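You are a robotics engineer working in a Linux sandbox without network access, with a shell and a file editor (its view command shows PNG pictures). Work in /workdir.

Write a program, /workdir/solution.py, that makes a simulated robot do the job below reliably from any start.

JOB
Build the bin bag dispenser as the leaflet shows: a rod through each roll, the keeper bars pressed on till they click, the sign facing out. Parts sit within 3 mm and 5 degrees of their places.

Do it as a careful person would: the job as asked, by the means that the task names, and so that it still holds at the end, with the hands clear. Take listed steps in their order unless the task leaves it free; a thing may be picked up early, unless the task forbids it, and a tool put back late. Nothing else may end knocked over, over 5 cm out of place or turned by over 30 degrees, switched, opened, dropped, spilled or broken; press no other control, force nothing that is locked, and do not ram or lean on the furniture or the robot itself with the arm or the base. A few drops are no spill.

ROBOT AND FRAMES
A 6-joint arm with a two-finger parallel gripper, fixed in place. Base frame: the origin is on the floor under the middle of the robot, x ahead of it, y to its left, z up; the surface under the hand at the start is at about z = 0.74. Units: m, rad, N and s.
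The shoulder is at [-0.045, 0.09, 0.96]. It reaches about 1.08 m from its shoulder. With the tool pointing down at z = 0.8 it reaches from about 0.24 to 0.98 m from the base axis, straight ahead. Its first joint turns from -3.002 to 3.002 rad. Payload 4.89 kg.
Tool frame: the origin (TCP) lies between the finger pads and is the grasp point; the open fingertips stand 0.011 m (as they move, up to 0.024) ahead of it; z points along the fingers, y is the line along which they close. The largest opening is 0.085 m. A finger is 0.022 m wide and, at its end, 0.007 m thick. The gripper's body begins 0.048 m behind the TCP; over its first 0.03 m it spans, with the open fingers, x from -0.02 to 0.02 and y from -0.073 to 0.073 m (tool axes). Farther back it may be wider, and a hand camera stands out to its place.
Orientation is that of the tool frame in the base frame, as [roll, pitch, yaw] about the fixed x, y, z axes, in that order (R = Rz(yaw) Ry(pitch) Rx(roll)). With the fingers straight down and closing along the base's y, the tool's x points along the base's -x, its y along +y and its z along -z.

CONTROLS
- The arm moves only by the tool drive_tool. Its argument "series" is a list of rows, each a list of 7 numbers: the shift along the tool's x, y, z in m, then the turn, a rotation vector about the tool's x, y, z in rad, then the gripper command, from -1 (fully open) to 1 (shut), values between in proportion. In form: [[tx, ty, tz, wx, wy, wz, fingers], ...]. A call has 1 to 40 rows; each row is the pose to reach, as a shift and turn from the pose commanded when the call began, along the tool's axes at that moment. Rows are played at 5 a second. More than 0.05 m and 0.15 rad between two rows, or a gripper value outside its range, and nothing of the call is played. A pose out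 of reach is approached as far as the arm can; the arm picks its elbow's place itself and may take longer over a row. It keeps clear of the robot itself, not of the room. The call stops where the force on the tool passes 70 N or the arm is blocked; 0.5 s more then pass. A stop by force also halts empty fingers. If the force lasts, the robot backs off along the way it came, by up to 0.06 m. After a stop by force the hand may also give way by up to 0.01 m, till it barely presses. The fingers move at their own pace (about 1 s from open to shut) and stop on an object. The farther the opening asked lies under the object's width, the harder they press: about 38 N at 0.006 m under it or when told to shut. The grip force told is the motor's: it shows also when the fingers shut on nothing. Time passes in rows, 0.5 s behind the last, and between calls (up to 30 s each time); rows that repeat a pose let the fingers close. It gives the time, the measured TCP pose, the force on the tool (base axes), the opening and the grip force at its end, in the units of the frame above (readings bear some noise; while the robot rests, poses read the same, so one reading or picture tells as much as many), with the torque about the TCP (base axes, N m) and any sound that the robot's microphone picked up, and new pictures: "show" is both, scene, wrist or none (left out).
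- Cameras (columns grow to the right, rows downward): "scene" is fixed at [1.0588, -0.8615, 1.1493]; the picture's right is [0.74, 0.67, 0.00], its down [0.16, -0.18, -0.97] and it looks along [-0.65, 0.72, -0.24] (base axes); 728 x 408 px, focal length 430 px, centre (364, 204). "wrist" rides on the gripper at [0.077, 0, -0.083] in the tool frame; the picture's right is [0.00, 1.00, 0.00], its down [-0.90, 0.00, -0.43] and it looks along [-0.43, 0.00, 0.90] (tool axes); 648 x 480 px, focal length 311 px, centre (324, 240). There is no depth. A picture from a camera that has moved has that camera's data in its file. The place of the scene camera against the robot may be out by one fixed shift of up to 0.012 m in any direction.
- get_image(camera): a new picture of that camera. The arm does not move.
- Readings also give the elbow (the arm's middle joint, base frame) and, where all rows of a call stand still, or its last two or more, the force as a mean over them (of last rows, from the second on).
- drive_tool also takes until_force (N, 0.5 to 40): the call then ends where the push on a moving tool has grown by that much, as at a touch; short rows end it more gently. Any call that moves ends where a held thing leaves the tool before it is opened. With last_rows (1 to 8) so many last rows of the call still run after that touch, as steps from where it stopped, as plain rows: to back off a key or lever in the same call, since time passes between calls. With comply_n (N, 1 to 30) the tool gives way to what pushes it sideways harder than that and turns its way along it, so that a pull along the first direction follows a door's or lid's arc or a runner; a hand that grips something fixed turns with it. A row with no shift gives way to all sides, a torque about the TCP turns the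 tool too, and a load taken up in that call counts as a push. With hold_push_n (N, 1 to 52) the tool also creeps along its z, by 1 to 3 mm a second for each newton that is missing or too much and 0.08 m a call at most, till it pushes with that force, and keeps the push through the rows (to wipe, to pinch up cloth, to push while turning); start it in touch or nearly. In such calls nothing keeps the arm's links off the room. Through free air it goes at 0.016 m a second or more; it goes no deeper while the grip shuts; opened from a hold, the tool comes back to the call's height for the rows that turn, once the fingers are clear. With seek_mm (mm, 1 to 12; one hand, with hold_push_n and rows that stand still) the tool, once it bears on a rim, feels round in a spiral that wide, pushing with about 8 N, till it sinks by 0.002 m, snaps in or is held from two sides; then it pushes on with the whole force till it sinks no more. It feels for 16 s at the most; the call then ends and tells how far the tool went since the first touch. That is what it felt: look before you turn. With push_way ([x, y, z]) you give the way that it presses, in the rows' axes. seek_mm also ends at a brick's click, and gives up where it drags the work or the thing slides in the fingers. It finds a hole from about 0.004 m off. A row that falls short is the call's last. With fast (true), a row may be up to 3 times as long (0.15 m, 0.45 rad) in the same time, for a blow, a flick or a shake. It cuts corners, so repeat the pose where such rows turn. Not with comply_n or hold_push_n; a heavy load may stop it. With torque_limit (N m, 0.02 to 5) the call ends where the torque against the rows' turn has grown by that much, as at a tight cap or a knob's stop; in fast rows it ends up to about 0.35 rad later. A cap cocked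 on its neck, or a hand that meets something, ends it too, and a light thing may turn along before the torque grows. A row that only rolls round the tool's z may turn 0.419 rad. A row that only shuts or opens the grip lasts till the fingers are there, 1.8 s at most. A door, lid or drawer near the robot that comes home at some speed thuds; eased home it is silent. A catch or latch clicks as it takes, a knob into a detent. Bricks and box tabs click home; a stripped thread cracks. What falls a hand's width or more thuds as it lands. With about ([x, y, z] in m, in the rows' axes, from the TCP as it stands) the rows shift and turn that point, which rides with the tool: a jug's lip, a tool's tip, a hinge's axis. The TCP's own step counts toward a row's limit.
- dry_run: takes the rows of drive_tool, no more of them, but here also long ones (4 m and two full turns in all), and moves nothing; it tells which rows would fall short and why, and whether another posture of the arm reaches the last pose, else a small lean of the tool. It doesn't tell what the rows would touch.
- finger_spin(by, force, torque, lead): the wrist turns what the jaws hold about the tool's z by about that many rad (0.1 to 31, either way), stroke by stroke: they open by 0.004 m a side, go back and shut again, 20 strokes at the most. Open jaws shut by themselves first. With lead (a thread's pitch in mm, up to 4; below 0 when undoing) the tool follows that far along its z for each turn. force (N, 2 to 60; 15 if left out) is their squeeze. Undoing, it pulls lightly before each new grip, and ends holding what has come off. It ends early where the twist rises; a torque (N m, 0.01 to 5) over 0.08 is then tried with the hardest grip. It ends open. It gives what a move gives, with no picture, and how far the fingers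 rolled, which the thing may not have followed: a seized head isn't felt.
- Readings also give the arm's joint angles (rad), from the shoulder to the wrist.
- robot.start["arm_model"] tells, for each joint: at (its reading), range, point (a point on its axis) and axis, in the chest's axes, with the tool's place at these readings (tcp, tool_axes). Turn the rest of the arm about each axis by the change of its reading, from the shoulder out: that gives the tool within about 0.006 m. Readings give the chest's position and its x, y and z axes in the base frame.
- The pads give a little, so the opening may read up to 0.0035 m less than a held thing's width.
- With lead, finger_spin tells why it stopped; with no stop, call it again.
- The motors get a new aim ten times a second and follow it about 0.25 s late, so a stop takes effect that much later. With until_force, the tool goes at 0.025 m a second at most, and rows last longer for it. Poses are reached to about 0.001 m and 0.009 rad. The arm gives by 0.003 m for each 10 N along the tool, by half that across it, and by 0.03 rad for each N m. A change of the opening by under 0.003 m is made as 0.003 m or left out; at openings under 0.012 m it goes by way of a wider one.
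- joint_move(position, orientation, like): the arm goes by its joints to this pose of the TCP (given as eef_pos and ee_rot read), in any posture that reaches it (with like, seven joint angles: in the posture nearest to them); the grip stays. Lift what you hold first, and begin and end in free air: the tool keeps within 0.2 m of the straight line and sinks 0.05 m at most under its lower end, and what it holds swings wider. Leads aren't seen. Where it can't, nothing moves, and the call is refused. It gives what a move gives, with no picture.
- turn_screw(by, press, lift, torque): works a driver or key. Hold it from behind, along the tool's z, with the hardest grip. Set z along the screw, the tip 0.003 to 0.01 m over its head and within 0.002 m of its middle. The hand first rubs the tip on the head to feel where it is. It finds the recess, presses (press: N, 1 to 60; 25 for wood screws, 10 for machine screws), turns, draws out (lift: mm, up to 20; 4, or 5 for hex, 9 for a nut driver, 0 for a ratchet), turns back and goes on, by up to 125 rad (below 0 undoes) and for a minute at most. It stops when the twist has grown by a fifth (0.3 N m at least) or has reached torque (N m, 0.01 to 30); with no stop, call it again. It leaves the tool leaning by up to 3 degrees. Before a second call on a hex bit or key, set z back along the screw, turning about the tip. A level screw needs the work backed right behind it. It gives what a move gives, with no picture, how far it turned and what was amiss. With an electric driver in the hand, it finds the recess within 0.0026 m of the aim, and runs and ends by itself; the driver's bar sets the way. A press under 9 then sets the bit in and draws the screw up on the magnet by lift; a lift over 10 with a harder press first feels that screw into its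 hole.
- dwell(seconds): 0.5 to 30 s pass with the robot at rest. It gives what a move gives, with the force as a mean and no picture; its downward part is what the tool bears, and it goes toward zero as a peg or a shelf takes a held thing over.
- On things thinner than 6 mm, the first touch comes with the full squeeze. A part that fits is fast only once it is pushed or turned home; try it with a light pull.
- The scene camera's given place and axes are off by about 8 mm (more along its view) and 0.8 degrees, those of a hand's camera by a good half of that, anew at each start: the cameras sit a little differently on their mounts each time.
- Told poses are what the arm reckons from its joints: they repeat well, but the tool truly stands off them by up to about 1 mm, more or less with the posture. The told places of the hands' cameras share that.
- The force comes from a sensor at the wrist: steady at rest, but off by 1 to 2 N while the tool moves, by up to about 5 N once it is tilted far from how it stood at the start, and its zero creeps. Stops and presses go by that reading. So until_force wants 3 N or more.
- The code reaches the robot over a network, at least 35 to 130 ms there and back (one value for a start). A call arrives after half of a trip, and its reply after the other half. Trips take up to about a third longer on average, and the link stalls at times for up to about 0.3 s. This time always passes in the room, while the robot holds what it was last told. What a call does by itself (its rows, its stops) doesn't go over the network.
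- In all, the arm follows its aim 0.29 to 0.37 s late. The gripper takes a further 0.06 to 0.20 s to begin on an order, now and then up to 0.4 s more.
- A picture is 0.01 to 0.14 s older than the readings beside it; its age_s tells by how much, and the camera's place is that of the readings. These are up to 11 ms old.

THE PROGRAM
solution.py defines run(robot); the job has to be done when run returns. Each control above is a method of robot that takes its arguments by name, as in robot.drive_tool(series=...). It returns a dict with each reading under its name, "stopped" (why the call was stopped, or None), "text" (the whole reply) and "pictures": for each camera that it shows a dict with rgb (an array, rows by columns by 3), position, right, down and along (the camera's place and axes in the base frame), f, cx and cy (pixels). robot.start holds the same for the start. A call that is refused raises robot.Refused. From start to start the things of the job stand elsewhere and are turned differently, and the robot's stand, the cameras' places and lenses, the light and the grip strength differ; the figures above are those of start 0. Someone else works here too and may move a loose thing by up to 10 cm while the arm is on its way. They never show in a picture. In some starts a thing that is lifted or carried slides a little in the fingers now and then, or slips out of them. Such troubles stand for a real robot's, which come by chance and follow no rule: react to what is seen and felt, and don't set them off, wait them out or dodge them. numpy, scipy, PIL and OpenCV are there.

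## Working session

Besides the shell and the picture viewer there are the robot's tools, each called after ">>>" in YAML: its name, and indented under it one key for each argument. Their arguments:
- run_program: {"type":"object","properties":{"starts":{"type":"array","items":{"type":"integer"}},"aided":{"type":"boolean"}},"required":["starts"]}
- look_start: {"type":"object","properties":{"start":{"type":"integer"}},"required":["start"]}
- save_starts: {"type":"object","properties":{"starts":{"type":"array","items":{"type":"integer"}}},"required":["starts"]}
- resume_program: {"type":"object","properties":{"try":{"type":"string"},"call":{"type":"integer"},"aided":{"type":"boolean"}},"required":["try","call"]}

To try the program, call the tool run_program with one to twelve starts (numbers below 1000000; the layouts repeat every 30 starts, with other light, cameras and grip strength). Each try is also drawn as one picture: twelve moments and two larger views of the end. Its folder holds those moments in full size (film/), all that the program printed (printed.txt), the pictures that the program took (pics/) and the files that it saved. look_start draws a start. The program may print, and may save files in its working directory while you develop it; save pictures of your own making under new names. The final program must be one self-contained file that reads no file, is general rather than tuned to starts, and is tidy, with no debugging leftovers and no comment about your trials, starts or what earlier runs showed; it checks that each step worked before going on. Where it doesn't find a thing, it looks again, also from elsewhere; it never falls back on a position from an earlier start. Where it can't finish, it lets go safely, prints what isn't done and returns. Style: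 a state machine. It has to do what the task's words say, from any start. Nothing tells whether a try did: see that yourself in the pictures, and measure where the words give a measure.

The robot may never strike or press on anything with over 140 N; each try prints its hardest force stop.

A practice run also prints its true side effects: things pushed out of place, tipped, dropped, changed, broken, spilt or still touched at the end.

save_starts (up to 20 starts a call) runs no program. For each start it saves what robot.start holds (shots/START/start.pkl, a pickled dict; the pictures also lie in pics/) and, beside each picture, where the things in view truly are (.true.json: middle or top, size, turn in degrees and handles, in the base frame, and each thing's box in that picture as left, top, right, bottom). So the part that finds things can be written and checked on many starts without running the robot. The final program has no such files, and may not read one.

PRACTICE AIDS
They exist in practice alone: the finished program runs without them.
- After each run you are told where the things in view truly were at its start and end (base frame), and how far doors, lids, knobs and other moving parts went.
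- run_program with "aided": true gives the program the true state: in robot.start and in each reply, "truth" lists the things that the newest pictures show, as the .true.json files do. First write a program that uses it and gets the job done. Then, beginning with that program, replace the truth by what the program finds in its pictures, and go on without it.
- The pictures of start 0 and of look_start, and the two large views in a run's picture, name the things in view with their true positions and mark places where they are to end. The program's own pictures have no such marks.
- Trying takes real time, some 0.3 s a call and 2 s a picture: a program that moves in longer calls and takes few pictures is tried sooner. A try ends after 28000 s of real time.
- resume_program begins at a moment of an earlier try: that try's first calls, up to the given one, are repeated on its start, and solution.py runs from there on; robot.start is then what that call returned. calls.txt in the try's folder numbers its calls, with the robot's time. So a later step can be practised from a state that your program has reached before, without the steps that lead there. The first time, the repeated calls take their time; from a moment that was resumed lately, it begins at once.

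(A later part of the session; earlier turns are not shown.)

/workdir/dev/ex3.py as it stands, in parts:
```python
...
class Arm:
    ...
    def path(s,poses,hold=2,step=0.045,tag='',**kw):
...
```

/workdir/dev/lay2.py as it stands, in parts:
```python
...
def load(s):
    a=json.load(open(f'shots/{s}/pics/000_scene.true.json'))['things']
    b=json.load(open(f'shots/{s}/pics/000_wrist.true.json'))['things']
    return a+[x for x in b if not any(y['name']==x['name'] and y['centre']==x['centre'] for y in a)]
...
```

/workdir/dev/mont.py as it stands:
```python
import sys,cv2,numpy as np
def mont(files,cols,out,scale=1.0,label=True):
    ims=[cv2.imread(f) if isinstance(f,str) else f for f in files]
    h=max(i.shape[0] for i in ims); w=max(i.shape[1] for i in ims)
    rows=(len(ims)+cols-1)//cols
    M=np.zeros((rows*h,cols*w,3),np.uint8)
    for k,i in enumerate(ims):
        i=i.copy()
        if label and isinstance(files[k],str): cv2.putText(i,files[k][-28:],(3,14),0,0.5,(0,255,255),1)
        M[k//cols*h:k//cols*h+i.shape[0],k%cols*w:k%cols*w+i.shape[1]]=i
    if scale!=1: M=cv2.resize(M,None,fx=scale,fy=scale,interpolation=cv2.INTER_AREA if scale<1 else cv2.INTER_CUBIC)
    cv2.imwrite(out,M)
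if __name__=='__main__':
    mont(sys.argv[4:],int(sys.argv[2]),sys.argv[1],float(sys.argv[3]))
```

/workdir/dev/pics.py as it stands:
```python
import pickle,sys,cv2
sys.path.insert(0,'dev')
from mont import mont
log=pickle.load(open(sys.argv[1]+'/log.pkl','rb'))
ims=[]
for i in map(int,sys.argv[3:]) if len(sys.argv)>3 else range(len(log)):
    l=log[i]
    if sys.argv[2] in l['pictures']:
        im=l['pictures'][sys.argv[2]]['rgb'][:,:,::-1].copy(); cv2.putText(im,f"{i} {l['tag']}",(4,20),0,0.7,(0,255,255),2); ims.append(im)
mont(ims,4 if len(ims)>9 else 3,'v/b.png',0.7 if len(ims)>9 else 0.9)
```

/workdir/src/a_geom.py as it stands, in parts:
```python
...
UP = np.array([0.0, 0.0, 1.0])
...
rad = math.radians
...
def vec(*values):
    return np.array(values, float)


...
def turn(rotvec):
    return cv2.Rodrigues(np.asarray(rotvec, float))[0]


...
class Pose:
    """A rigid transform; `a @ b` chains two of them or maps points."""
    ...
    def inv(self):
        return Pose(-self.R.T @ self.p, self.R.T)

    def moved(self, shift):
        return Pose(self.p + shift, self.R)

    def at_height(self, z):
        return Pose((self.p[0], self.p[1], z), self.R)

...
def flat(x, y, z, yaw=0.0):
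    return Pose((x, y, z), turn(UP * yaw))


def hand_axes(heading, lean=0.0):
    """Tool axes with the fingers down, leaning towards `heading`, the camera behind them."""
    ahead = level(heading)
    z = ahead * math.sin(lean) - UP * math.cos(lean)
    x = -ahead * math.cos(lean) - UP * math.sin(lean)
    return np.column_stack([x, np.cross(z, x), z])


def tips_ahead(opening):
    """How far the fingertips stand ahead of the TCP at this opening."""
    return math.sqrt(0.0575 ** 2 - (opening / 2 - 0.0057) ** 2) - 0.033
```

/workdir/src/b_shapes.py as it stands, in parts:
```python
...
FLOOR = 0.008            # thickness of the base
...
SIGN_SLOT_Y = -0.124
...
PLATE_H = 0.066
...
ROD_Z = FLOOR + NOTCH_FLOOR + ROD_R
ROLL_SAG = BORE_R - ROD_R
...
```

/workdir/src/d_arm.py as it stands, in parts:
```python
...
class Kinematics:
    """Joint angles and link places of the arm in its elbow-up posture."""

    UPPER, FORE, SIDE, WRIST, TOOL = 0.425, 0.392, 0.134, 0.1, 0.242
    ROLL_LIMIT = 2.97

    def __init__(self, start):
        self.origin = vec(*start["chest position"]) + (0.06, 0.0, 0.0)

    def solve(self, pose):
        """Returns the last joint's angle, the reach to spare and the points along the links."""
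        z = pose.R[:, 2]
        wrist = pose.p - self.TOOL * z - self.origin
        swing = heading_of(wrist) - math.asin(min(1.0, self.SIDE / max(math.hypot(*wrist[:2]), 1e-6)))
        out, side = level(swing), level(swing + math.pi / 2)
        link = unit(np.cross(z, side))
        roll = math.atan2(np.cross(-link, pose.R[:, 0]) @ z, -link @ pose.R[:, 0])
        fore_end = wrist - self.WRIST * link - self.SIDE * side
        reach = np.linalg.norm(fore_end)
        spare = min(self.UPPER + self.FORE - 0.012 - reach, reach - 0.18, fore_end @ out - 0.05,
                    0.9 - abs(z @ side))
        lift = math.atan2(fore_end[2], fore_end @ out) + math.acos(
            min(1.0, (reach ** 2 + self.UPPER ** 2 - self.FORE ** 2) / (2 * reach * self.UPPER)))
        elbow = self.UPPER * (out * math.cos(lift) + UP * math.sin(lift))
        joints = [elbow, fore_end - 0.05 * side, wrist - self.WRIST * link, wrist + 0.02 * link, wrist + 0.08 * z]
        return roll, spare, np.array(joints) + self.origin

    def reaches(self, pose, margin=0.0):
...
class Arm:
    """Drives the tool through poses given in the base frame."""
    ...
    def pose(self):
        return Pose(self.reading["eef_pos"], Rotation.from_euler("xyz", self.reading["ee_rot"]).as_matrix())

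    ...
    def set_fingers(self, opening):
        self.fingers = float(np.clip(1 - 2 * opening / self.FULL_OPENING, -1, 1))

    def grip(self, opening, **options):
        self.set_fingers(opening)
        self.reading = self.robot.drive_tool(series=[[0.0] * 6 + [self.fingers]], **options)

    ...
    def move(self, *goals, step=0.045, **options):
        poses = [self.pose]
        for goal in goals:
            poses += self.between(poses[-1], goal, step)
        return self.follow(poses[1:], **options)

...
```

View /workdir/v/b.png

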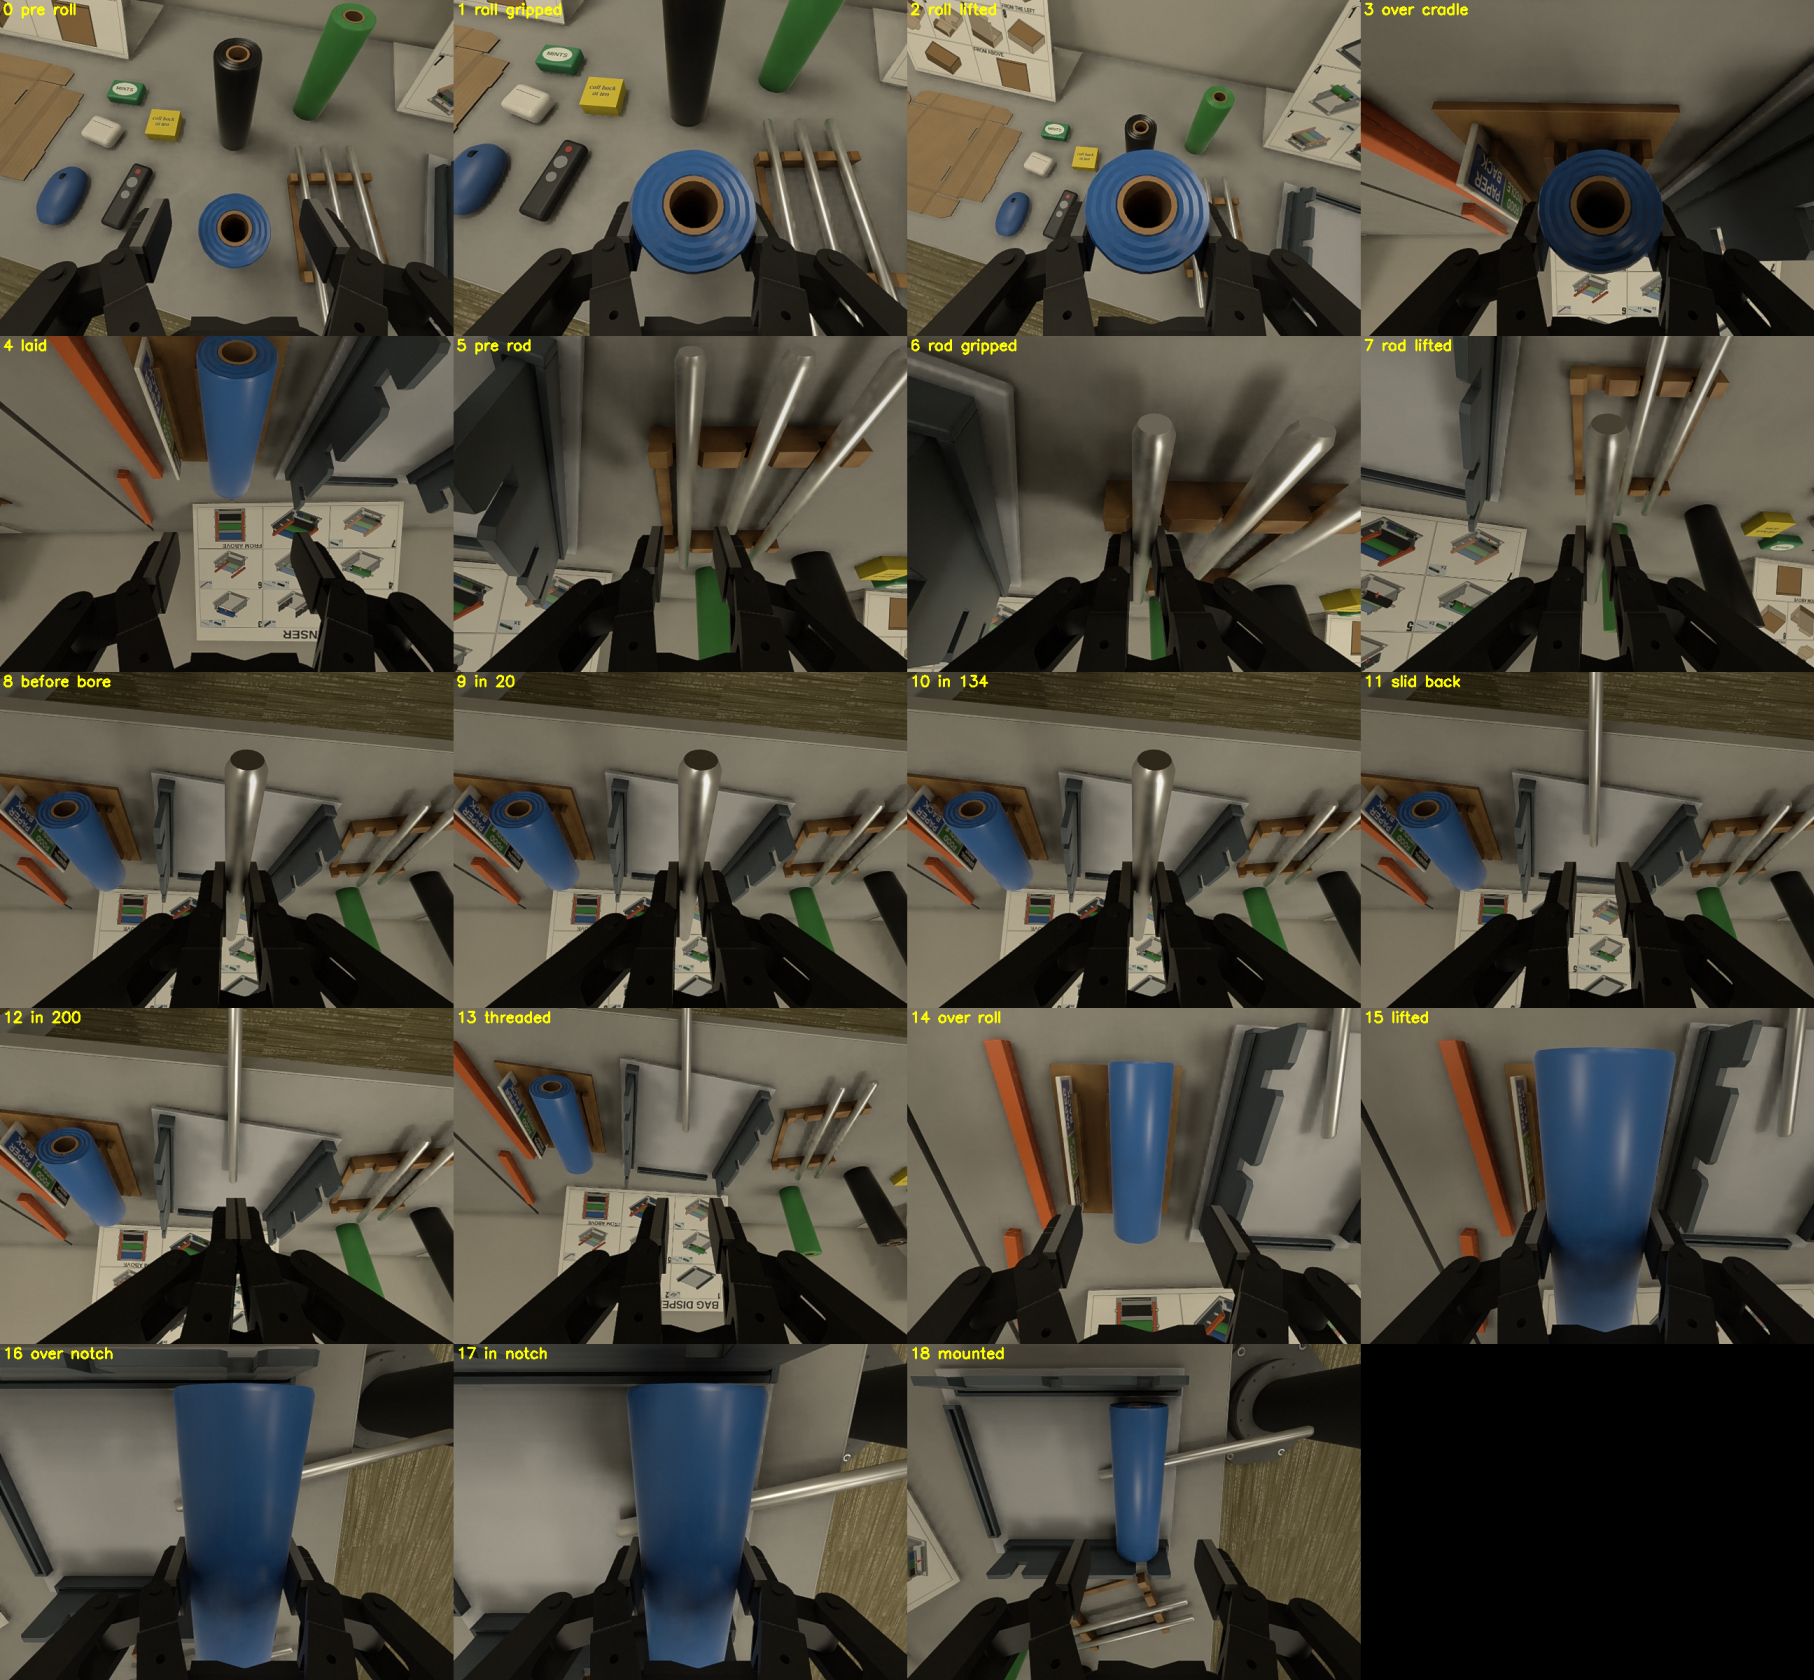

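```bash
cd /workdir; cat runs/007_start0/calls.txt | head -40 | tr '\n' ';'; python - <<'E'
p='src/d_arm.py'; s=open(p).read()
old=s[s.index("        spare = min(self.UPPER"):s.index("        joints = [elbow")]
new='''        lift = math.atan2(fore_end[2], fore_end @ out) + math.acos(
            min(1.0, (reach ** 2 + self.UPPER ** 2 - self.FORE ** 2) / (2 * reach * self.UPPER)))
        elbow = self.UPPER * (out * math.cos(lift) + UP * math.sin(lift))
        spare = min(self.UPPER + self.FORE - 0.012 - reach, reach - 0.14, fore_end @ out - 0.08,
                    0.9 - abs(z @ side), math.dist(elbow[:2], self.MAST) - 0.14)
'''
s=s.replace(old,new).replace("    ROLL_LIMIT = 2.97\n","    MAST = (-0.17, -0.16)\n    ROLL_LIMIT = 2.97\n")
open(p,'w').write(s)
E
cat > dev/lib.py <<'E'
import sys,pickle
sys.path.insert(0,'dev')
for f in ('a_geom','b_shapes','c_vision','d_arm'): exec(compile(open(f'src/{f}.py').read(),f'src/{f}.py','exec'))
from lay2 import load
E
python - <<'E'
exec(open('dev/lib.py').read())
K=Kinematics({'chest position':[0,0,0.96]})
for s in range(30):
    T=load(s); sg=[t for t in T if t['name']=='colour sign'][0]
    rack=flat(*sg['centre'][:2],0.74,rad(sg['yaw']+90))@Pose((-0.045,0,0))
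    row=[]
    for shift in (0,0.03):
      for lam in (25,30):
        ok=[]
        for side in (0,15,30,45):
            axis=rack@Pose((-0.0225,shift,0.042))
            R=turn(axis.R[:,1]*rad(side))@hand_axes(rack.yaw+math.pi/2,rad(lam))
            ok.append(K.solve(Pose(axis@(0,-0.082-0.01-0.145,0),R))[1])
        row.append(' '.join('%4d'%(o*1000) for o in ok))
    print(s,'%.2f'%np.linalg.norm(rack.p[:2]-(0.06,0)),' | '.join(row))
E
```

```text
1 3.7 s drive_tool;2 5.0 s drive_tool;3 6.5 s drive_tool;4 8.2 s drive_tool;5 10.8 s drive_tool;6 12.1 s drive_tool;7 14.0 s drive_tool;8 15.3 s drive_tool;9 17.0 s drive_tool;10 20.3 s drive_tool;11 21.6 s drive_tool;12 23.1 s drive_tool;13 24.8 s drive_tool;14 26.9 s drive_tool;15 28.1 s drive_tool;16 30.3 s drive_tool;17 32.0 s drive_tool;18 33.7 s drive_tool;19 41.3 s drive_tool;20 42.6 s drive_tool;21 44.7 s drive_tool;22 47.2 s drive_tool;23 55.1 s drive_tool;24 57.4 s drive_tool;25 58.7 s drive_tool;26 60.2 s drive_tool;27 64.1 s drive_tool;28 66.8 s drive_tool;29 68.4 s drive_tool;30 70.5 s drive_tool;31 72.4 s drive_tool;32 73.3 s drive_tool;33 74.2 s drive_tool;34 75.6 s drive_tool;35 76.5 s drive_tool;36 78.0 s drive_tool;37 78.8 s drive_tool;38 80.1 s drive_tool;39 81.6 s drive_tool;40 83.7 s drive_tool;0 0.54  -72  -29   20   70 |  -96  -49    1   52 |  -40   -5   38   86 |  -62  -27   18   67
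1 0.76  195  230  256  238 |  180  214  254  190 |  221  254  273  220 |  206  237  250  173
2 0.63   47   83  127  175 |   30   64  108  155 |   76  107  147  192 |   59   89  128  172
3 0.68   81   98  124  159 |   64   79  103  137 |  113  128  151  173 |   96  109  130  134
4 0.61   12   41   80  125 |   -6   20   60  105 |   44   68  103  145 |   25   48   82  123
5 0.70  130  165  207  230 |  114  147  189  203 |  156  189  227  229 |  141  171  209  183
6 0.54  -60  -13   38   90 |  -82  -31   21   73 |  -30    8   56  105 |  -51  -11   37   87
7 0.60   -3   31   75  123 |  -22   11   55  104 |   27   56   96  141 |    9   37   76  121
8 0.57   47  110  138  170 |   38   99  134  164 |   62  121  151  183 |   51  109  147  177
9 0.66   53   64   86  118 |   35   44   64   95 |   86   95  114  142 |   69   76   93  120
10 0.63   51   92  139  181 |   34   74  121  171 |   78  114  158  198 |   62   96  139  186
11 0.64   54   90  135  183 |   37   72  116  164 |   82  115  155  201 |   66   96  136  181
12 0.54  -85  -62  -23   20 | -112  -86  -46    0 |  -47  -32    0   40 |  -69  -56  -24   18
13 0.65   83  124  171  207 |   67  107  154  202 |  109  146  190  223 |   93  128  171  217
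14 0.65   73  109  152  195 |   56   91  134  181 |  101  133  173  212 |   84  115  153  196
15 0.68   98  133  176  204 |   82  116  157  199 |  125  157  197  221 |  110  140  178  189
16 0.69  102  132  170  214 |   85  113  150  187 |  131  158  192  211 |  115  139  173  167
17 0.71  115  107  107  116 |   99   90   90   97 |  146  139  140  132 |  131  123  123  112
18 0.75  210  231  245  271 |  197  230  242  236 |  232  248  261  266 |  219  247  258  215
19 0.75  158  175  200  170 |  142  157  180  131 |  189  204  227  159 |  173  186  207  122
20 0.47 -125  -67  -21   30 | -173  -74  -35   15 | -104  -60   -9   42 | -104  -74  -25   26
21 0.72  170  212  245  273 |  156  196  243  231 |  193  233  262  259 |  179  216  260  209
22 0.52  -34   28   89  120 |  -47   16   77  114 |  -17   41   99  134 |  -31   27   85  128
23 0.70  178  204  221  250 |  166  202  217  244 |  197  220  236  264 |  185  219  232  258
24 0.63   77  127  166  194 |   63  112  163  188 |  100  145  183  209 |   85  129  179  204
25 0.64   50   84  126  173 |   32   65  107  153 |   79  109  147  191 |   62   90  127  171
26 0.77  186  212  244  192 |  171  194  224  149 |  215  238  267  179 |  199  221  239  138
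27 0.58  -40  -25    5   46 |  -61  -49  -17   24 |   -4    6   31   68 |  -23  -15    8   45
28 0.68  126  172  199  226 |  112  157  196  220 |  149  191  216  241 |  135  175  213  235
29 0.69  121  158  201  227 |  106  140  183  210 |  148  181  221  236 |  133  164  202  189
```

```bash
cd /workdir; cat > dev/head.py <<'E'
import pickle
class Lab:
    def __init__(s,robot,w):
        s.a=Arm(robot); s.a.set_fingers(w); s.log=[]; s.out=open('log.txt','w')
    def say(s,tag,*names):
        l=s.a.reading
        extra={k[:14]:str(v)[:90] for k,v in l.items() if k not in('text','t','eef_pos','ee_rot','ft_force','mean force','wrist_torque','opening','gripper_force','joint angles','elbow','chest position','chest axes','pictures','truth') and v is not None and 'joints allow' not in k}
        print(tag,l['t'],l['eef_pos'],'F',l.get('mean force',l['ft_force']),'T',l['wrist_torque'],'o',l['opening'],l['gripper_force'],extra or '',file=s.out)
        if l.get('pictures'):
            s.log.append(dict(l,tag=tag))
            for t in l['truth']:
                if t['name'] in names and np.linalg.norm(vec(*t['centre'])-l['eef_pos'])<0.3: print('     ',t['name'],t['centre'],t['yaw'],t['tilt'],t['foot_top_z'],file=s.out)
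            pickle.dump(s.log,open('log.pkl','wb'))
        s.out.flush()
        if any(k.startswith('out of reach') for k in l): raise SystemExit
def tcp(tip,R,w): return Pose(tip-R[:,2]*tips_ahead(w),R)
D=rad
E
cat > dev/ex6.py <<'E'
def run(robot):
    L=Lab(robot,0); a=L.a; say=L.say
    B=flat(0.40592,0.42352,0.7405,D(128.79))@Pose((0,0.011,0))
    rack=flat(0.5345,0.256,0.7405,D(-49)); hr=rack.yaw+math.pi/2
    rod=flat(0.257,0.557,0.8795,D(-29)); rel=a.pose.inv()@rod
    rc=vec(0.517,0.270,0.7822); axis=Pose(rc,rack.R)
    def at(y,side=40): return axis@Pose((0,y,-0.001),turn((0,D(side),0)))@rel.inv()
    a.move(Pose((0.45,0.4,0.95),a.pose.R),at(-0.212).at_height(0.95),at(-0.212),settle=3,show='both'); say('before bore','rod','blue bag roll')
    a.move(at(-0.18),step=0.006,show='wrist'); say('in 20','rod','blue bag roll')
    a.move(at(-0.064),step=0.012,show='both'); say('in 136','rod','blue bag roll')
    a.grip(0.024); a.move(at(-0.128),show='wrist'); say('slid back','rod','blue bag roll')
    a.grip(0); a.move(at(-0.064),step=0.012,show='wrist'); say('in 200','rod','blue bag roll')
    a.grip(0.024); a.move(a.pose@Pose((0,0,-0.06)),show='wrist'); say('threaded','rod','blue bag roll','plate rack')
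    R=hand_axes(hr); g=tcp(rc-UP*0.012,R,0.052); a.set_fingers(0.07)
    a.move(a.pose.at_height(0.9),g.moved(UP*0.1),show='wrist'); say('over roll')
    a.move(g); a.grip(0); rel=a.pose.inv()@axis; a.shift(UP*0.1,settle=4,show='both'); say('lifted','rod','blue bag roll')
    goal=B@flat(0,0.072,ROD_Z+ROLL_SAG,-math.pi/2)@rel.inv()
    a.move(goal.moved(UP*0.1),goal.moved(UP*0.032),show='both'); say('over notch','rod','blue bag roll')
    a.move(goal.moved(-UP*0.012),until_force=4,settle=0,step=0.004,show='wrist'); say('in notch','rod','blue bag roll')
    a.grip(0.062); a.shift(UP*0.12,show='both'); say('mounted','rod','blue bag roll','side plate')
    for k,(x,y,yaw),sx in ((0,(0.603,0.188,-44),1),(1,(0.804,0.287,-56),-1)):
        kp=flat(x,y,0.7405,D(yaw)); R=hand_axes(kp.yaw+math.pi/2); g=tcp(kp@(0,-0.036,0.005),R,0.016); a.set_fingers(0.035)
        a.move(a.pose.at_height(0.93),g.at_height(0.93),g.moved(UP*0.05),show='wrist'); say('pre keeper','keeper bar')
        a.move(g); a.grip(0); rel=a.pose.inv()@kp; a.shift(UP*0.12,settle=4,show='both'); say('keeper lifted','keeper bar')
        goal=B@flat(sx*0.095,0,FLOOR+PLATE_H,math.pi)@rel.inv()
        a.move(goal.moved(UP*0.05),goal.moved(UP*0.008),show='wrist'); say('over plate','keeper bar','side plate')
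        for F in (5,10,15,25):
            a.move(a.pose.moved(-UP*0.025),until_force=F,settle=0,step=0.003,show='wrist' if F in(5,25) else 'none'); say(f'press {F}','keeper bar','side plate')
            a.reading=robot.dwell(seconds=0.5); say('  dwell')
        a.grip(0.03); a.shift(UP*0.1,show='both'); say('keeper on','keeper bar','side plate')
    sg=flat(0.564,0.222,0.7465,D(-49)); R=hand_axes(sg.yaw+math.pi/2); g=tcp(sg@(0,0,0.036-0.012),R,0.004); a.set_fingers(0.02)
    a.move(g.moved(UP*0.15),g.moved(UP*0.04),show='wrist'); say('pre sign','colour sign')
    a.move(g); a.grip(0); rel=a.pose.inv()@sg; a.shift(UP*0.14,settle=4,show='both'); say('sign lifted','colour sign')
    goal=B@flat(0,SIGN_SLOT_Y,FLOOR,math.pi/2)@rel.inv()
    a.move(goal.moved(UP*0.14),goal.moved(UP*0.016),show='both'); say('over slot','colour sign')
    for F in (5,10):
        a.move(goal.moved(-UP*0.008),until_force=F,settle=0,step=0.003,show='wrist'); say('sign in','colour sign')
    a.grip(0.016); a.shift(UP*0.15,show='both'); say('done','colour sign')
E
cat src/a_geom.py src/b_shapes.py src/c_vision.py src/d_arm.py dev/head.py dev/ex6.py > solution.py
```

```text
(no output)
```

>>> resume_program:
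  try: "007_start0"
  call: 30
  aided: true

```text
start 0: the program ran to its end; ended at 177 s after 56 calls; force stops 0; side effects: none; picture: runs/008_start0/film.png
truly, at the start (base frame, m): dispenser base middle [0.403, 0.422, 0.752], turned 129.0 degrees; side plate middle [0.505, 0.29, 0.779], turned -49.0 degrees; side plate middle [0.534, 0.256, 0.779], turned -49.0 degrees; rod middle [0.188, 0.595, 0.76], turned -29.0 degrees; black bag roll middle [0.171, 0.773, 0.822], turned -11.0 degrees; rod middle [0.222, 0.575, 0.76], turned -29.0 degrees; green bag roll middle [0.318, 0.759, 0.822], turned 0.0 degrees; rod middle [0.257, 0.556, 0.76], turned -29.0 degrees; blue bag roll middle [0.079, 0.623, 0.822], turned 114.0 degrees; colour sign middle [0.564, 0.222, 0.764], turned -139.0 degrees; keeper bar middle [0.603, 0.188, 0.748], turned -44.0 degrees; keeper bar middle [0.804, 0.287, 0.748], turned -56.0 degrees; rod rest middle [0.224, 0.575, 0.751], turned 61.0 degrees; dispenser leaflet middle [0.668, 0.59, 0.873], turned -46.0 degrees
truly, at the end (base frame, m): dispenser base middle [0.403, 0.422, 0.752], turned 129.0 degrees; side plate middle [0.336, 0.49, 0.781], turned -51.0 degrees; side plate middle [0.455, 0.342, 0.781], turned -51.0 degrees; rod middle [0.187, 0.597, 0.76], turned -30.0 degrees; black bag roll middle [0.171, 0.773, 0.822], turned -11.0 degrees; rod middle [0.221, 0.577, 0.76], turned -30.0 degrees; green bag roll middle [0.318, 0.759, 0.822], turned 0.0 degrees; rod middle [0.34, 0.372, 0.796], turned -141.0 degrees; blue bag roll middle [0.341, 0.372, 0.792], turned 39.0 degrees; colour sign middle [0.493, 0.493, 0.766], turned 129.0 degrees; keeper bar middle [0.336, 0.49, 0.815], turned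 -51.0 degrees; keeper bar middle [0.455, 0.342, 0.815], turned -51.0 degrees; dispenser leaflet middle [0.668, 0.59, 0.873], turned -46.0 degrees; plate rack middle [0.534, 0.256, 0.75], turned -49.0 degrees; rod rest middle [0.223, 0.576, 0.751], turned 60.0 degrees
```

```bash
cd /workdir; cat runs/008_start0/log.txt | cut -c1-200; python dev/pics.py runs/008_start0 wrist
```

```text
before bore 75.7 [0.3301, 0.0964, 0.7898] F [1.35, -0.22, -2.76] T [-0.02, 0.18, 0.11] o 0.0115 37.4 
      rod [0.357, 0.132, 0.78] 131.0 90 [0.771, 0.789]
      blue bag roll [0.517, 0.27, 0.782] -49.0 90 [0.745, 0.818]
in 20 77.8 [0.3547, 0.1171, 0.7895] F [-0.3, 0.5, -1.6] T [-0.08, 0.06, -0.04] o 0.0115 37.8 
      rod [0.382, 0.152, 0.78] 131.0 90 [0.772, 0.788]
      blue bag roll [0.517, 0.27, 0.782] -49.0 90 [0.745, 0.818]
in 136 80.7 [0.4412, 0.1931, 0.7891] F [0.2, 0.7, -2.1] T [-0.03, 0.12, 0.04] o 0.0115 37.9 
      rod [0.468, 0.228, 0.779] 132.0 90 [0.771, 0.788]
      blue bag roll [0.517, 0.27, 0.782] -49.0 90 [0.745, 0.818]
slid back 83.1 [0.3935, 0.1513, 0.7901] F [1.3, 0.4, -0.5] T [-0.06, 0.2, 0.15] o 0.0237 0.0 
      rod [0.468, 0.228, 0.778] 131.0 90 [0.769, 0.786]
      blue bag roll [0.517, 0.27, 0.782] -49.0 90 [0.745, 0.818]
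in 200 86.7 [0.4427, 0.1931, 0.7903] F [0.1, -0.3, -0.7] T [-0.04, 0.11, 0.02] o 0.012 37.7 
      rod [0.516, 0.271, 0.779] 130.0 90 [0.769, 0.788]
      blue bag roll [0.517, 0.27, 0.782] -49.0 90 [0.745, 0.818]
threaded 89.3 [0.4414, 0.148, 0.8302] F [0.2, 0.9, -1.1] T [-0.05, 0.1, 0.03] o 0.0237 0.1 
      rod [0.516, 0.271, 0.777] 131.0 90 [0.769, 0.786]
      blue bag roll [0.517, 0.27, 0.782] -49.0 90 [0.745, 0.818]
      plate rack [0.535, 0.256, 0.75] -49.0 0 [0.74, 0.76]
over roll 92.0 [0.5174, 0.2699, 0.8906] F [-0.4, -0.6, 0.5] T [0.08, -0.06, 0.02] o 0.0704 0.1 
lifted 97.7 [0.5175, 0.2701, 0.8909] F [-0.67, 0.83, -2.01] T [-0.14, -0.02, 0.0] o 0.0512 36.6 
      rod [0.517, 0.271, 0.877] 131.0 90 [0.869, 0.885]
      blue bag roll [0.517, 0.27, 0.881] -49.0 90 [0.845, 0.918]
over notch 101.2 [0.3418, 0.372, 0.8423] F [-0.1, 1.0, -1.1] T [-0.16, 0.0, 0.04] o 0.0512 36.5 
      rod [0.187, 0.597, 0.76] -30.0 90 [0.752, 0.767]
      rod [0.221, 0.577, 0.76] -30.0 90 [0.752, 0.767]
      rod [0.341, 0.372, 0.829] -142.0 89 [0.819, 0.838]
      blue bag roll [0.341, 0.372, 0.833] 39.0 91 [0.795, 0.87]
in notch 104.5 [0.3411, 0.3717, 0.802] F [-0.7, 0.7, -0.3] T [-0.1, -0.08, 0.03] o 0.0512 36.9 {'stopped': 'stopped in row 12: the force on the tool changed by as much as was asked; the commanded po',
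      rod [0.187, 0.597, 0.76] -30.0 90 [0.752, 0.767]
      rod [0.221, 0.577, 0.76] -30.0 90 [0.752, 0.767]
      rod [0.339, 0.371, 0.796] -141.0 90 [0.789, 0.803]
      blue bag roll [0.341, 0.372, 0.792] 39.0 90 [0.755, 0.83]
mounted 107.3 [0.3417, 0.3712, 0.9216] F [-0.7, 1.0, -0.3] T [-0.15, -0.09, 0.01] o 0.0624 0.0 
      side plate [0.335, 0.49, 0.781] -51.0 0 [0.748, 0.814]
      side plate [0.454, 0.341, 0.781] -51.0 0 [0.748, 0.814]
      rod [0.221, 0.577, 0.76] -30.0 90 [0.752, 0.767]
      rod [0.339, 0.371, 0.796] -141.0 90 [0.788, 0.803]
      blue bag roll [0.34, 0.371, 0.792] 39.0 90 [0.755, 0.828]
pre keeper 111.2 [0.5775, 0.1622, 0.8189] F [-0.7, 1.1, 0.4] T [-0.14, -0.1, 0.02] o 0.0352 0.1 
      keeper bar [0.603, 0.188, 0.748] -44.0 0 [0.74, 0.757]
      keeper bar [0.804, 0.287, 0.748] -56.0 0 [0.74, 0.757]
keeper lifted 116.1 [0.5774, 0.1623, 0.89] F [-0.37, 0.89, 0.14] T [-0.14, 0.02, -0.01] o 0.016 38.2 
      keeper bar [0.602, 0.188, 0.868] -44.0 0 [0.86, 0.877]
      keeper bar [0.804, 0.287, 0.748] -56.0 0 [0.74, 0.757]
over plate 119.3 [0.3105, 0.4689, 0.852] F [-0.2, -0.1, 0.1] T [0.01, -0.02, 0.03] o 0.016 37.6 
      side plate [0.335, 0.49, 0.781] -51.0 0 [0.748, 0.814]
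      side plate [0.454, 0.341, 0.781] -51.0 0 [0.748, 0.814]
      keeper bar [0.338, 0.491, 0.831] -51.0 0 [0.822, 0.839]
press 5 121.1 [0.3103, 0.4686, 0.8418] F [-0.1, 0.6, -0.4] T [-0.1, 0.0, 0.0] o 0.016 37.9 {'stopped': 'stopped in row 6: the force on the tool changed by as much as was asked; the commanded pos', 'st
      side plate [0.336, 0.49, 0.781] -51.0 0 [0.748, 0.814]
      side plate [0.454, 0.341, 0.781] -51.0 0 [0.748, 0.814]
      keeper bar [0.338, 0.491, 0.82] -51.0 1 [0.811, 0.83]
  dwell 122.2 [0.3102, 0.4686, 0.8419] F [-0.54, 0.76, -0.64] T [-0.13, -0.01, 0.01] o 0.016 37.3 
press 10 123.5 [0.3093, 0.4683, 0.838] F [-2.7, -1.1, 0.3] T [-0.12, -0.06, 0.0] o 0.016 38.5 {'stopped': 'stopped in row 4: the force on the tool changed by as much as was asked; the commanded pos', 
  dwell 124.6 [0.3094, 0.4684, 0.838] F [-2.98, -1.12, 0.37] T [-0.13, -0.09, 0.0] o 0.016 38.1 
press 15 126.0 [0.3094, 0.4683, 0.8375] F [-3.8, -2.8, 3.1] T [-0.01, -0.08, 0.01] o 0.016 37.7 {'stopped': 'stopped in row 4: the force on the tool changed by as much as was asked; the commanded pos'
  dwell 127.0 [0.3094, 0.4684, 0.8375] F [-3.85, -2.89, 3.11] T [-0.02, -0.09, 0.02] o 0.016 37.0 
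press 25 128.8 [0.3091, 0.4681, 0.8359] F [-3.4, -2.0, 1.9] T [-0.08, -0.02, 0.0] o 0.016 37.4 {'stopped': 'stopped in row 6: the force on the tool changed by as much as was asked; the commanded pos',
      side plate [0.336, 0.491, 0.781] -51.0 0 [0.748, 0.814]
      side plate [0.454, 0.341, 0.781] -51.0 0 [0.748, 0.814]
      keeper bar [0.336, 0.491, 0.815] -51.0 0 [0.806, 0.823]
  dwell 129.9 [0.3091, 0.4681, 0.8359] F [-3.71, -2.75, 2.31] T [-0.03, -0.03, 0.01] o 0.016 37.7 
keeper on 133.1 [0.3108, 0.4682, 0.9352] F [-0.3, 0.9, -0.1] T [-0.12, -0.04, 0.0] o 0.0301 0.1 
      side plate [0.336, 0.491, 0.781] -51.0 0 [0.748, 0.814]
      side plate [0.454, 0.341, 0.781] -51.0 0 [0.748, 0.814]
      keeper bar [0.336, 0.491, 0.815] -51.0 0 [0.806, 0.823]
pre keeper 137.3 [0.7742, 0.2673, 0.8183] F [-0.1, 1.5, 0.0] T [-0.19, -0.01, 0.03] o 0.0352 0.1 
      keeper bar [0.804, 0.287, 0.748] -56.0 0 [0.74, 0.757]
keeper lifted 142.2 [0.774, 0.2663, 0.89] F [-0.23, 0.84, -0.11] T [-0.12, 0.04, 0.01] o 0.016 37.6 
      keeper bar [0.804, 0.287, 0.866] -56.0 2 [0.854, 0.878]
over plate 144.9 [0.4291, 0.3208, 0.8521] F [-1.0, 1.5, 0.5] T [-0.22, -0.12, 0.03] o 0.016 37.7 
      side plate [0.336, 0.491, 0.781] -51.0 0 [0.748, 0.814]
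      side plate [0.454, 0.341, 0.781] -51.0 0 [0.748, 0.814]
      keeper bar [0.336, 0.491, 0.815] -51.0 0 [0.806, 0.823]
      keeper bar [0.457, 0.344, 0.828] -51.0 2 [0.817, 0.84]
press 5 146.7 [0.4287, 0.3199, 0.8416] F [-0.7, 0.6, 0.0] T [-0.18, 0.0, 0.02] o 0.016 37.5 {'stopped': 'stopped in row 6: the force on the tool changed by as much as was asked; the commanded pos', 's
      side plate [0.336, 0.491, 0.781] -51.0 0 [0.748, 0.814]
      side plate [0.455, 0.342, 0.781] -51.0 0 [0.748, 0.814]
      keeper bar [0.336, 0.491, 0.815] -51.0 0 [0.806, 0.823]
      keeper bar [0.457, 0.343, 0.818] -51.0 2 [0.806, 0.83]
  dwell 147.8 [0.4287, 0.3199, 0.8416] F [-0.79, 0.41, -0.21] T [-0.15, -0.01, 0.02] o 0.016 37.7 
press 10 149.0 [0.429, 0.3201, 0.8416] F [-1.4, 1.1, 0.2] T [-0.23, -0.1, 0.02] o 0.016 38.0 {'stopped': 'stopped in row 3: the force on the tool changed by as much as was asked; the commanded pos', '
  dwell 150.0 [0.429, 0.3201, 0.8416] F [-1.11, 1.27, -0.15] T [-0.25, -0.1, 0.01] o 0.016 38.0 
press 15 151.4 [0.428, 0.3196, 0.8411] F [-2.2, -0.8, -0.7] T [-0.24, 0.11, 0.01] o 0.016 37.8 {'stopped': 'stopped in row 4: the force on the tool changed by as much as was asked; the commanded pos',
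  dwell 152.5 [0.428, 0.3195, 0.8409] F [-3.01, -0.73, 0.72] T [-0.22, -0.07, 0.02] o 0.016 37.9 
press 25 154.3 [0.4274, 0.3191, 0.8369] F [-2.5, -1.2, 2.5] T [-0.09, -0.06, 0.02] o 0.016 37.4 {'stopped': 'stopped in row 6: the force on the tool changed by as much as was asked; the commanded pos'
      side plate [0.336, 0.49, 0.781] -51.0 0 [0.748, 0.814]
      side plate [0.455, 0.342, 0.781] -51.0 0 [0.748, 0.814]
      keeper bar [0.336, 0.491, 0.815] -51.0 0 [0.806, 0.823]
      keeper bar [0.455, 0.342, 0.815] -51.0 0 [0.806, 0.823]
  dwell 155.4 [0.4276, 0.3189, 0.837] F [-4.73, -1.99, 3.15] T [0.0, 0.01, 0.03] o 0.016 38.2 
keeper on 158.6 [0.4291, 0.3198, 0.9368] F [-1.0, 1.0, -0.4] T [-0.14, -0.14, 0.01] o 0.0301 0.1 
      side plate [0.336, 0.491, 0.781] -51.0 0 [0.748, 0.814]
      side plate [0.455, 0.342, 0.781] -51.0 0 [0.748, 0.814]
      keeper bar [0.336, 0.491, 0.815] -51.0 0 [0.806, 0.823]
      keeper bar [0.455, 0.342, 0.815] -51.0 0 [0.806, 0.823]
pre sign 160.9 [0.5642, 0.2213, 0.8341] F [0.5, 0.6, 0.3] T [-0.08, 0.07, 0.02] o 0.02 0.1 
      colour sign [0.564, 0.222, 0.764] -139.0 0 [0.746, 0.782]
sign lifted 165.8 [0.5639, 0.2222, 0.9347] F [-1.36, 0.83, 0.55] T [-0.11, -0.18, 0.02] o 0.004 34.2 
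      colour sign [0.563, 0.223, 0.903] -139.0 0 [0.885, 0.921]
over slot 169.8 [0.4942, 0.4952, 0.8134] F [-0.1, 1.6, 1.3] T [-0.23, -0.01, 0.03] o 0.004 34.0 
      colour sign [0.494, 0.495, 0.782] 129.0 0 [0.764, 0.8]
sign in 171.5 [0.4946, 0.495, 0.8073] F [-0.4, 0.9, 0.9] T [-0.14, -0.09, 0.02] o 0.004 34.3 {'stopped': 'stopped in row 5: the force on the tool changed by as much as was asked; the commanded pos', '
      colour sign [0.494, 0.495, 0.776] 129.0 0 [0.758, 0.794]
sign in 173.5 [0.4935, 0.4936, 0.7974] F [-0.7, 0.3, 1.6] T [-0.13, 0.0, -0.02] o 0.004 33.8 {'stopped': 'stopped in row 7: the force on the tool changed by as much as was asked; the commanded pos', '
      colour sign [0.493, 0.494, 0.766] 129.0 1 [0.748, 0.784]
done 176.5 [0.4939, 0.494, 0.9467] F [-0.4, 0.0, 0.1] T [-0.01, -0.06, 0.01] o 0.016 0.0 
      colour sign [0.493, 0.493, 0.766] 129.0 0 [0.748, 0.784]
```

View /workdir/v/b.png

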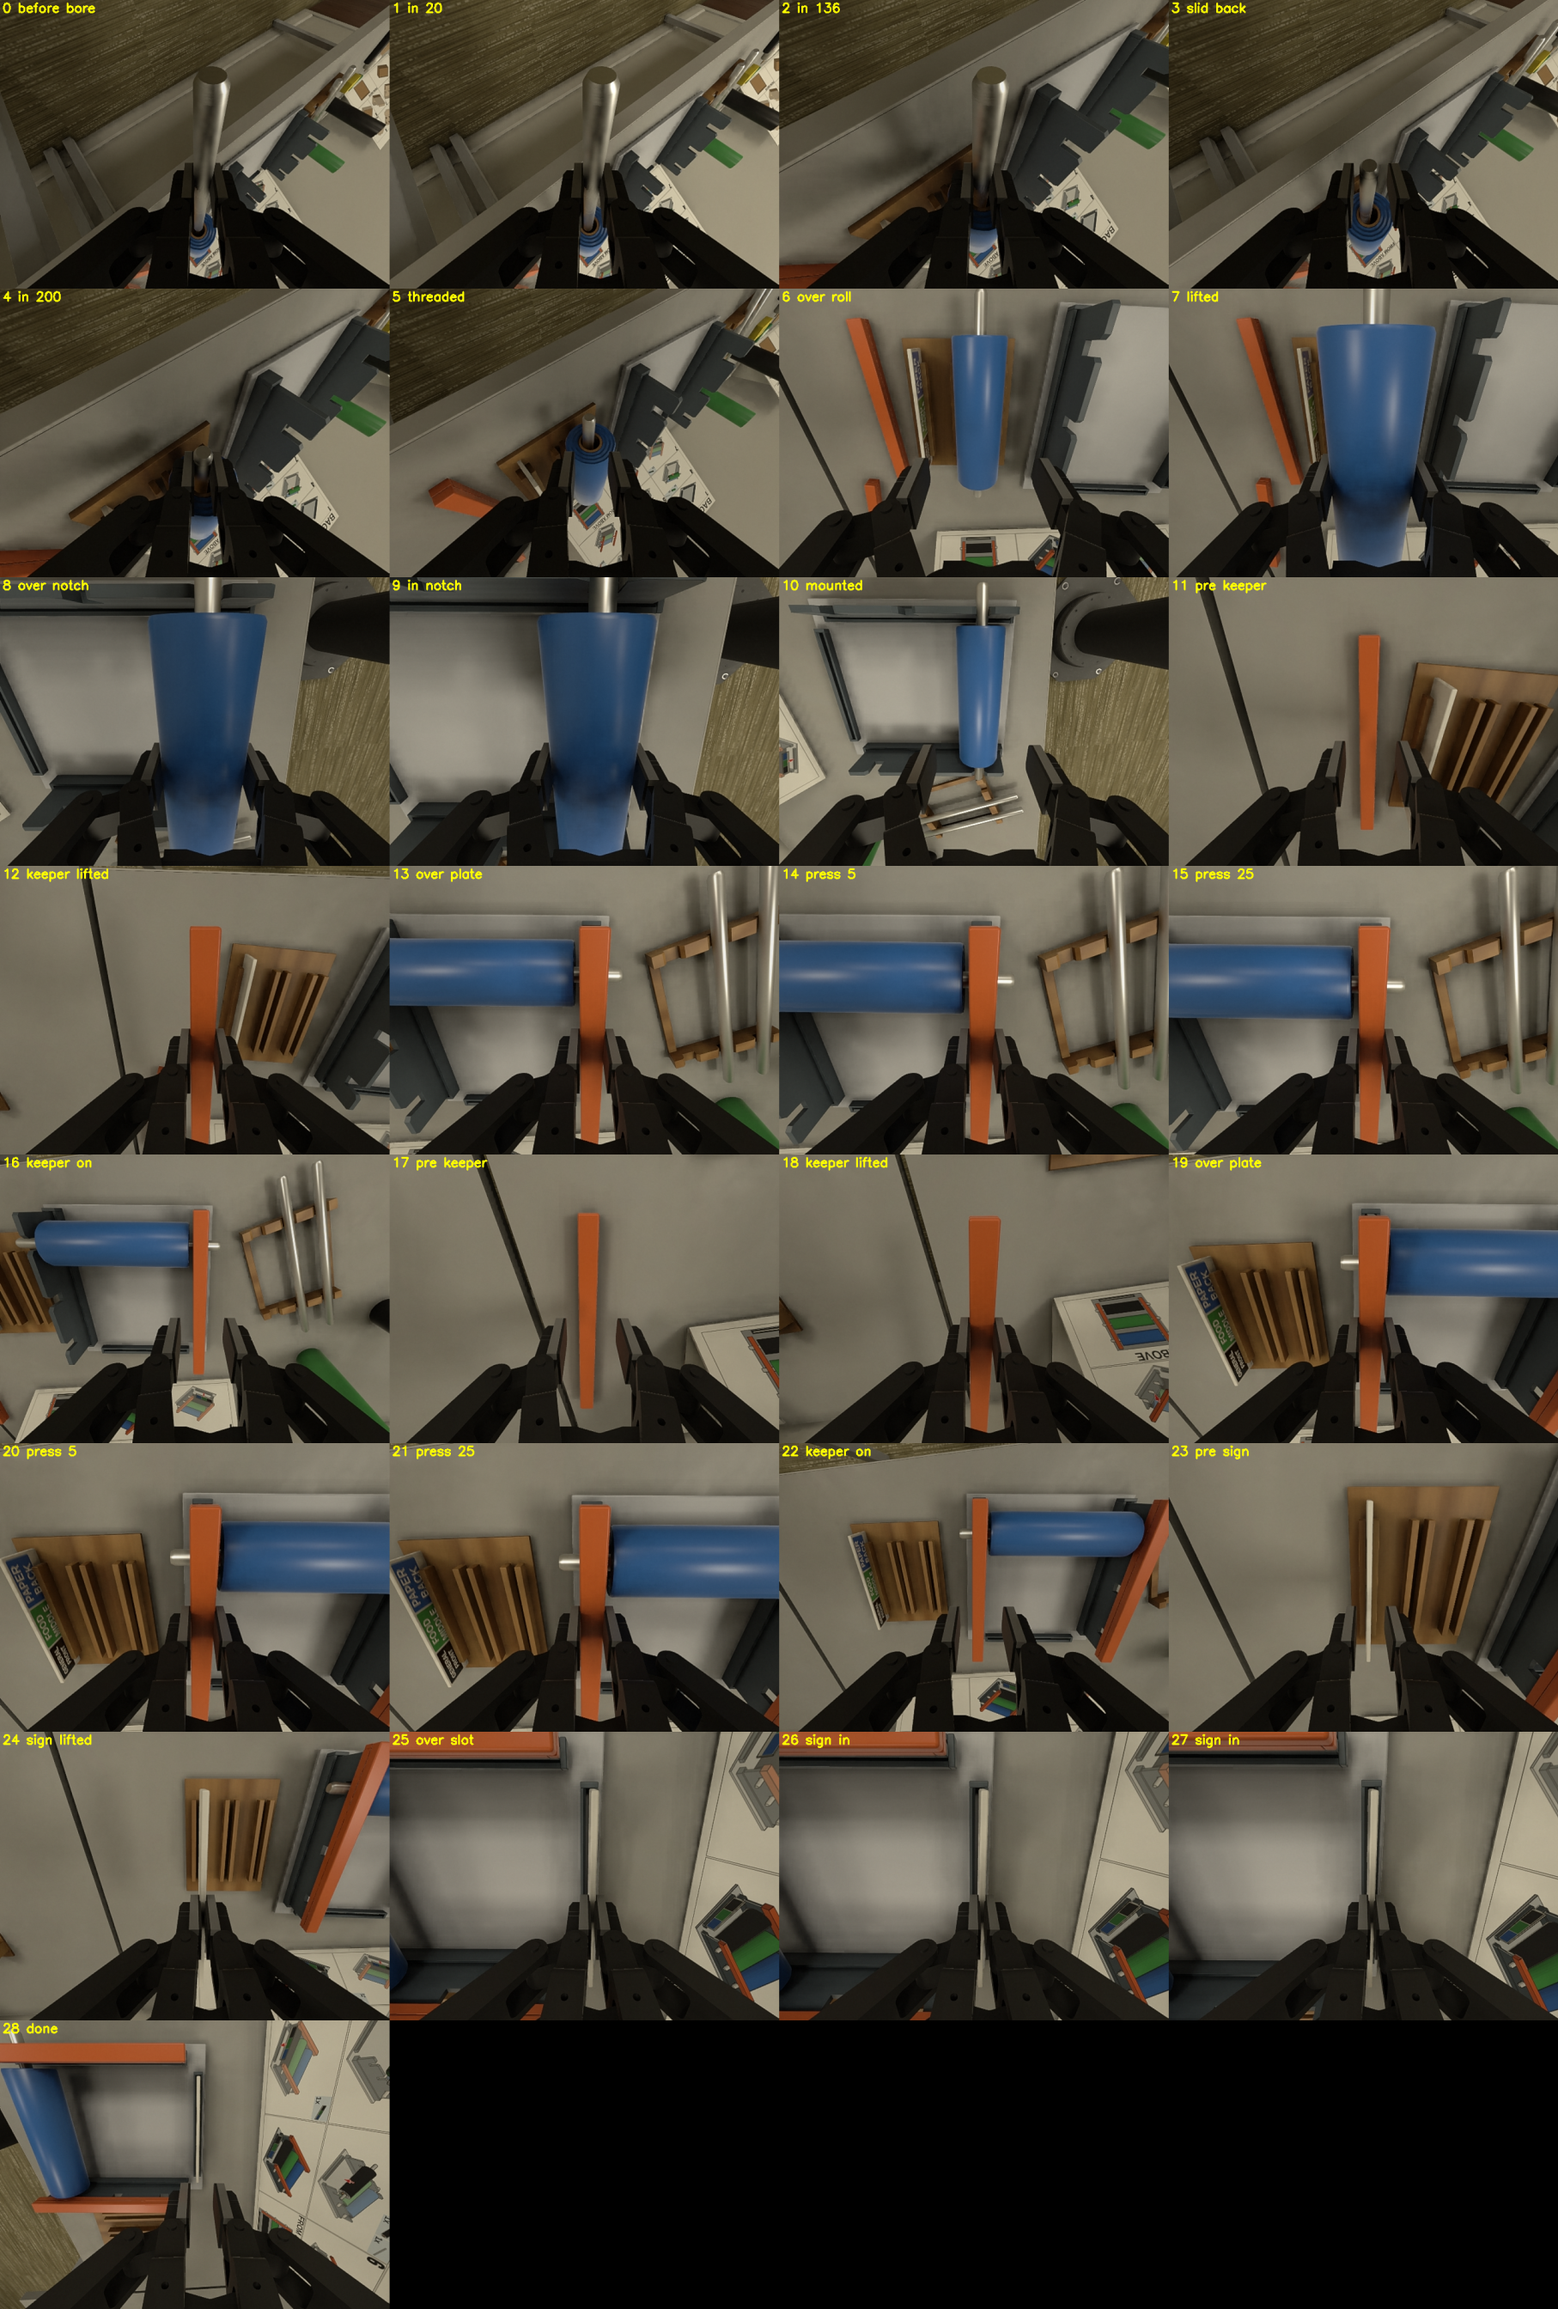

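```bash
cd /workdir; grep -n -i -E "sound|click|heard|micro" runs/008_start0/log.txt | cut -c1-40,150-600; grep -E "^press|^sign in|^in notch" runs/008_start0/log.txt | cut -c1-15,200-520; python - <<'E'
import pickle
log=pickle.load(open('runs/008_start0/log.pkl','rb'))
print(log[15]['text'][:900])
E
```

```text
59:press 25 128.8 [0.3091, 0.4681, 0.835l changed by as much as was asked; the commanded pos', 'heard': 'snap', 'stopped in row': 'the force on the tool changed by as much as was asked; the commanded pose now lies on the '}
87:press 25 154.3 [0.4274, 0.3191, 0.836ol changed by as much as was asked; the commanded pos', 'heard': 'snap', 'stopped in row': 'the force on the tool changed by as much as was asked; the commanded pose now lies on the '}
in notch 104.5 , 'stopped in row': 'the force on the tool changed by as much as was asked; the commanded pose now lies on the '}
press 5 121.1 [topped in row': 'the force on the tool changed by as much as was asked; the commanded pose now lies on the '}
press 10 123.5  'stopped in row': 'the force on the tool changed by as much as was asked; the commanded pose now lies on the '}
press 15 126.0 ', 'stopped in row': 'the force on the tool changed by as much as was asked; the commanded pose now lies on the '}
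press 25 128.8 , 'heard': 'snap', 'stopped in row': 'the force on the tool changed by as much as was asked; the commanded pose now lies on the '}
press 5 146.7 [stopped in row': 'the force on the tool changed by as much as was asked; the commanded pose now lies on the '}
press 10 149.0 'stopped in row': 'the force on the tool changed by as much as was asked; the commanded pose now lies on the '}
press 15 151.4 , 'stopped in row': 'the force on the tool changed by as much as was asked; the commanded pose now lies on the '}
press 25 154.3 ', 'heard': 'snap', 'stopped in row': 'the force on the tool changed by as much as was asked; the commanded pose now lies on the '}
sign in 171.5 ['stopped in row': 'the force on the tool changed by as much as was asked; the commanded pose now lies on the '}
sign in 173.5 ['stopped in row': 'the force on the tool changed by as much as was asked; the commanded pose now lies on the '}
t: 128.8
eef_pos: [0.3091, 0.4681, 0.8359]
ee_rot: [-3.141, -0.002, -2.463]
ft_force: [-3.4, -2.0, 1.9]
wrist_torque: [-0.08, -0.02, 0.0]
opening: 0.016
gripper_force: 37.4
joint angles: [0.826, 0.34, 0.0, 2.035, 2.374, 1.571, 0.147]
elbow: [0.151, 0.109, 1.3611]
joints allow a turn about the tool's z of: [2.793, -3.142]
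chest position: [-0.0001, -0.0002, 0.9601]
chest axes: [[1.0, 0.0, 0.0001], [0.0, 1.0, 0.0001], [-0.0001, -0.0001, 1.0]]
heard: snap
stopped in row 6: the force on the tool changed by as much as was asked; the commanded pose now lies on the row's line, as far along as the tool got
```

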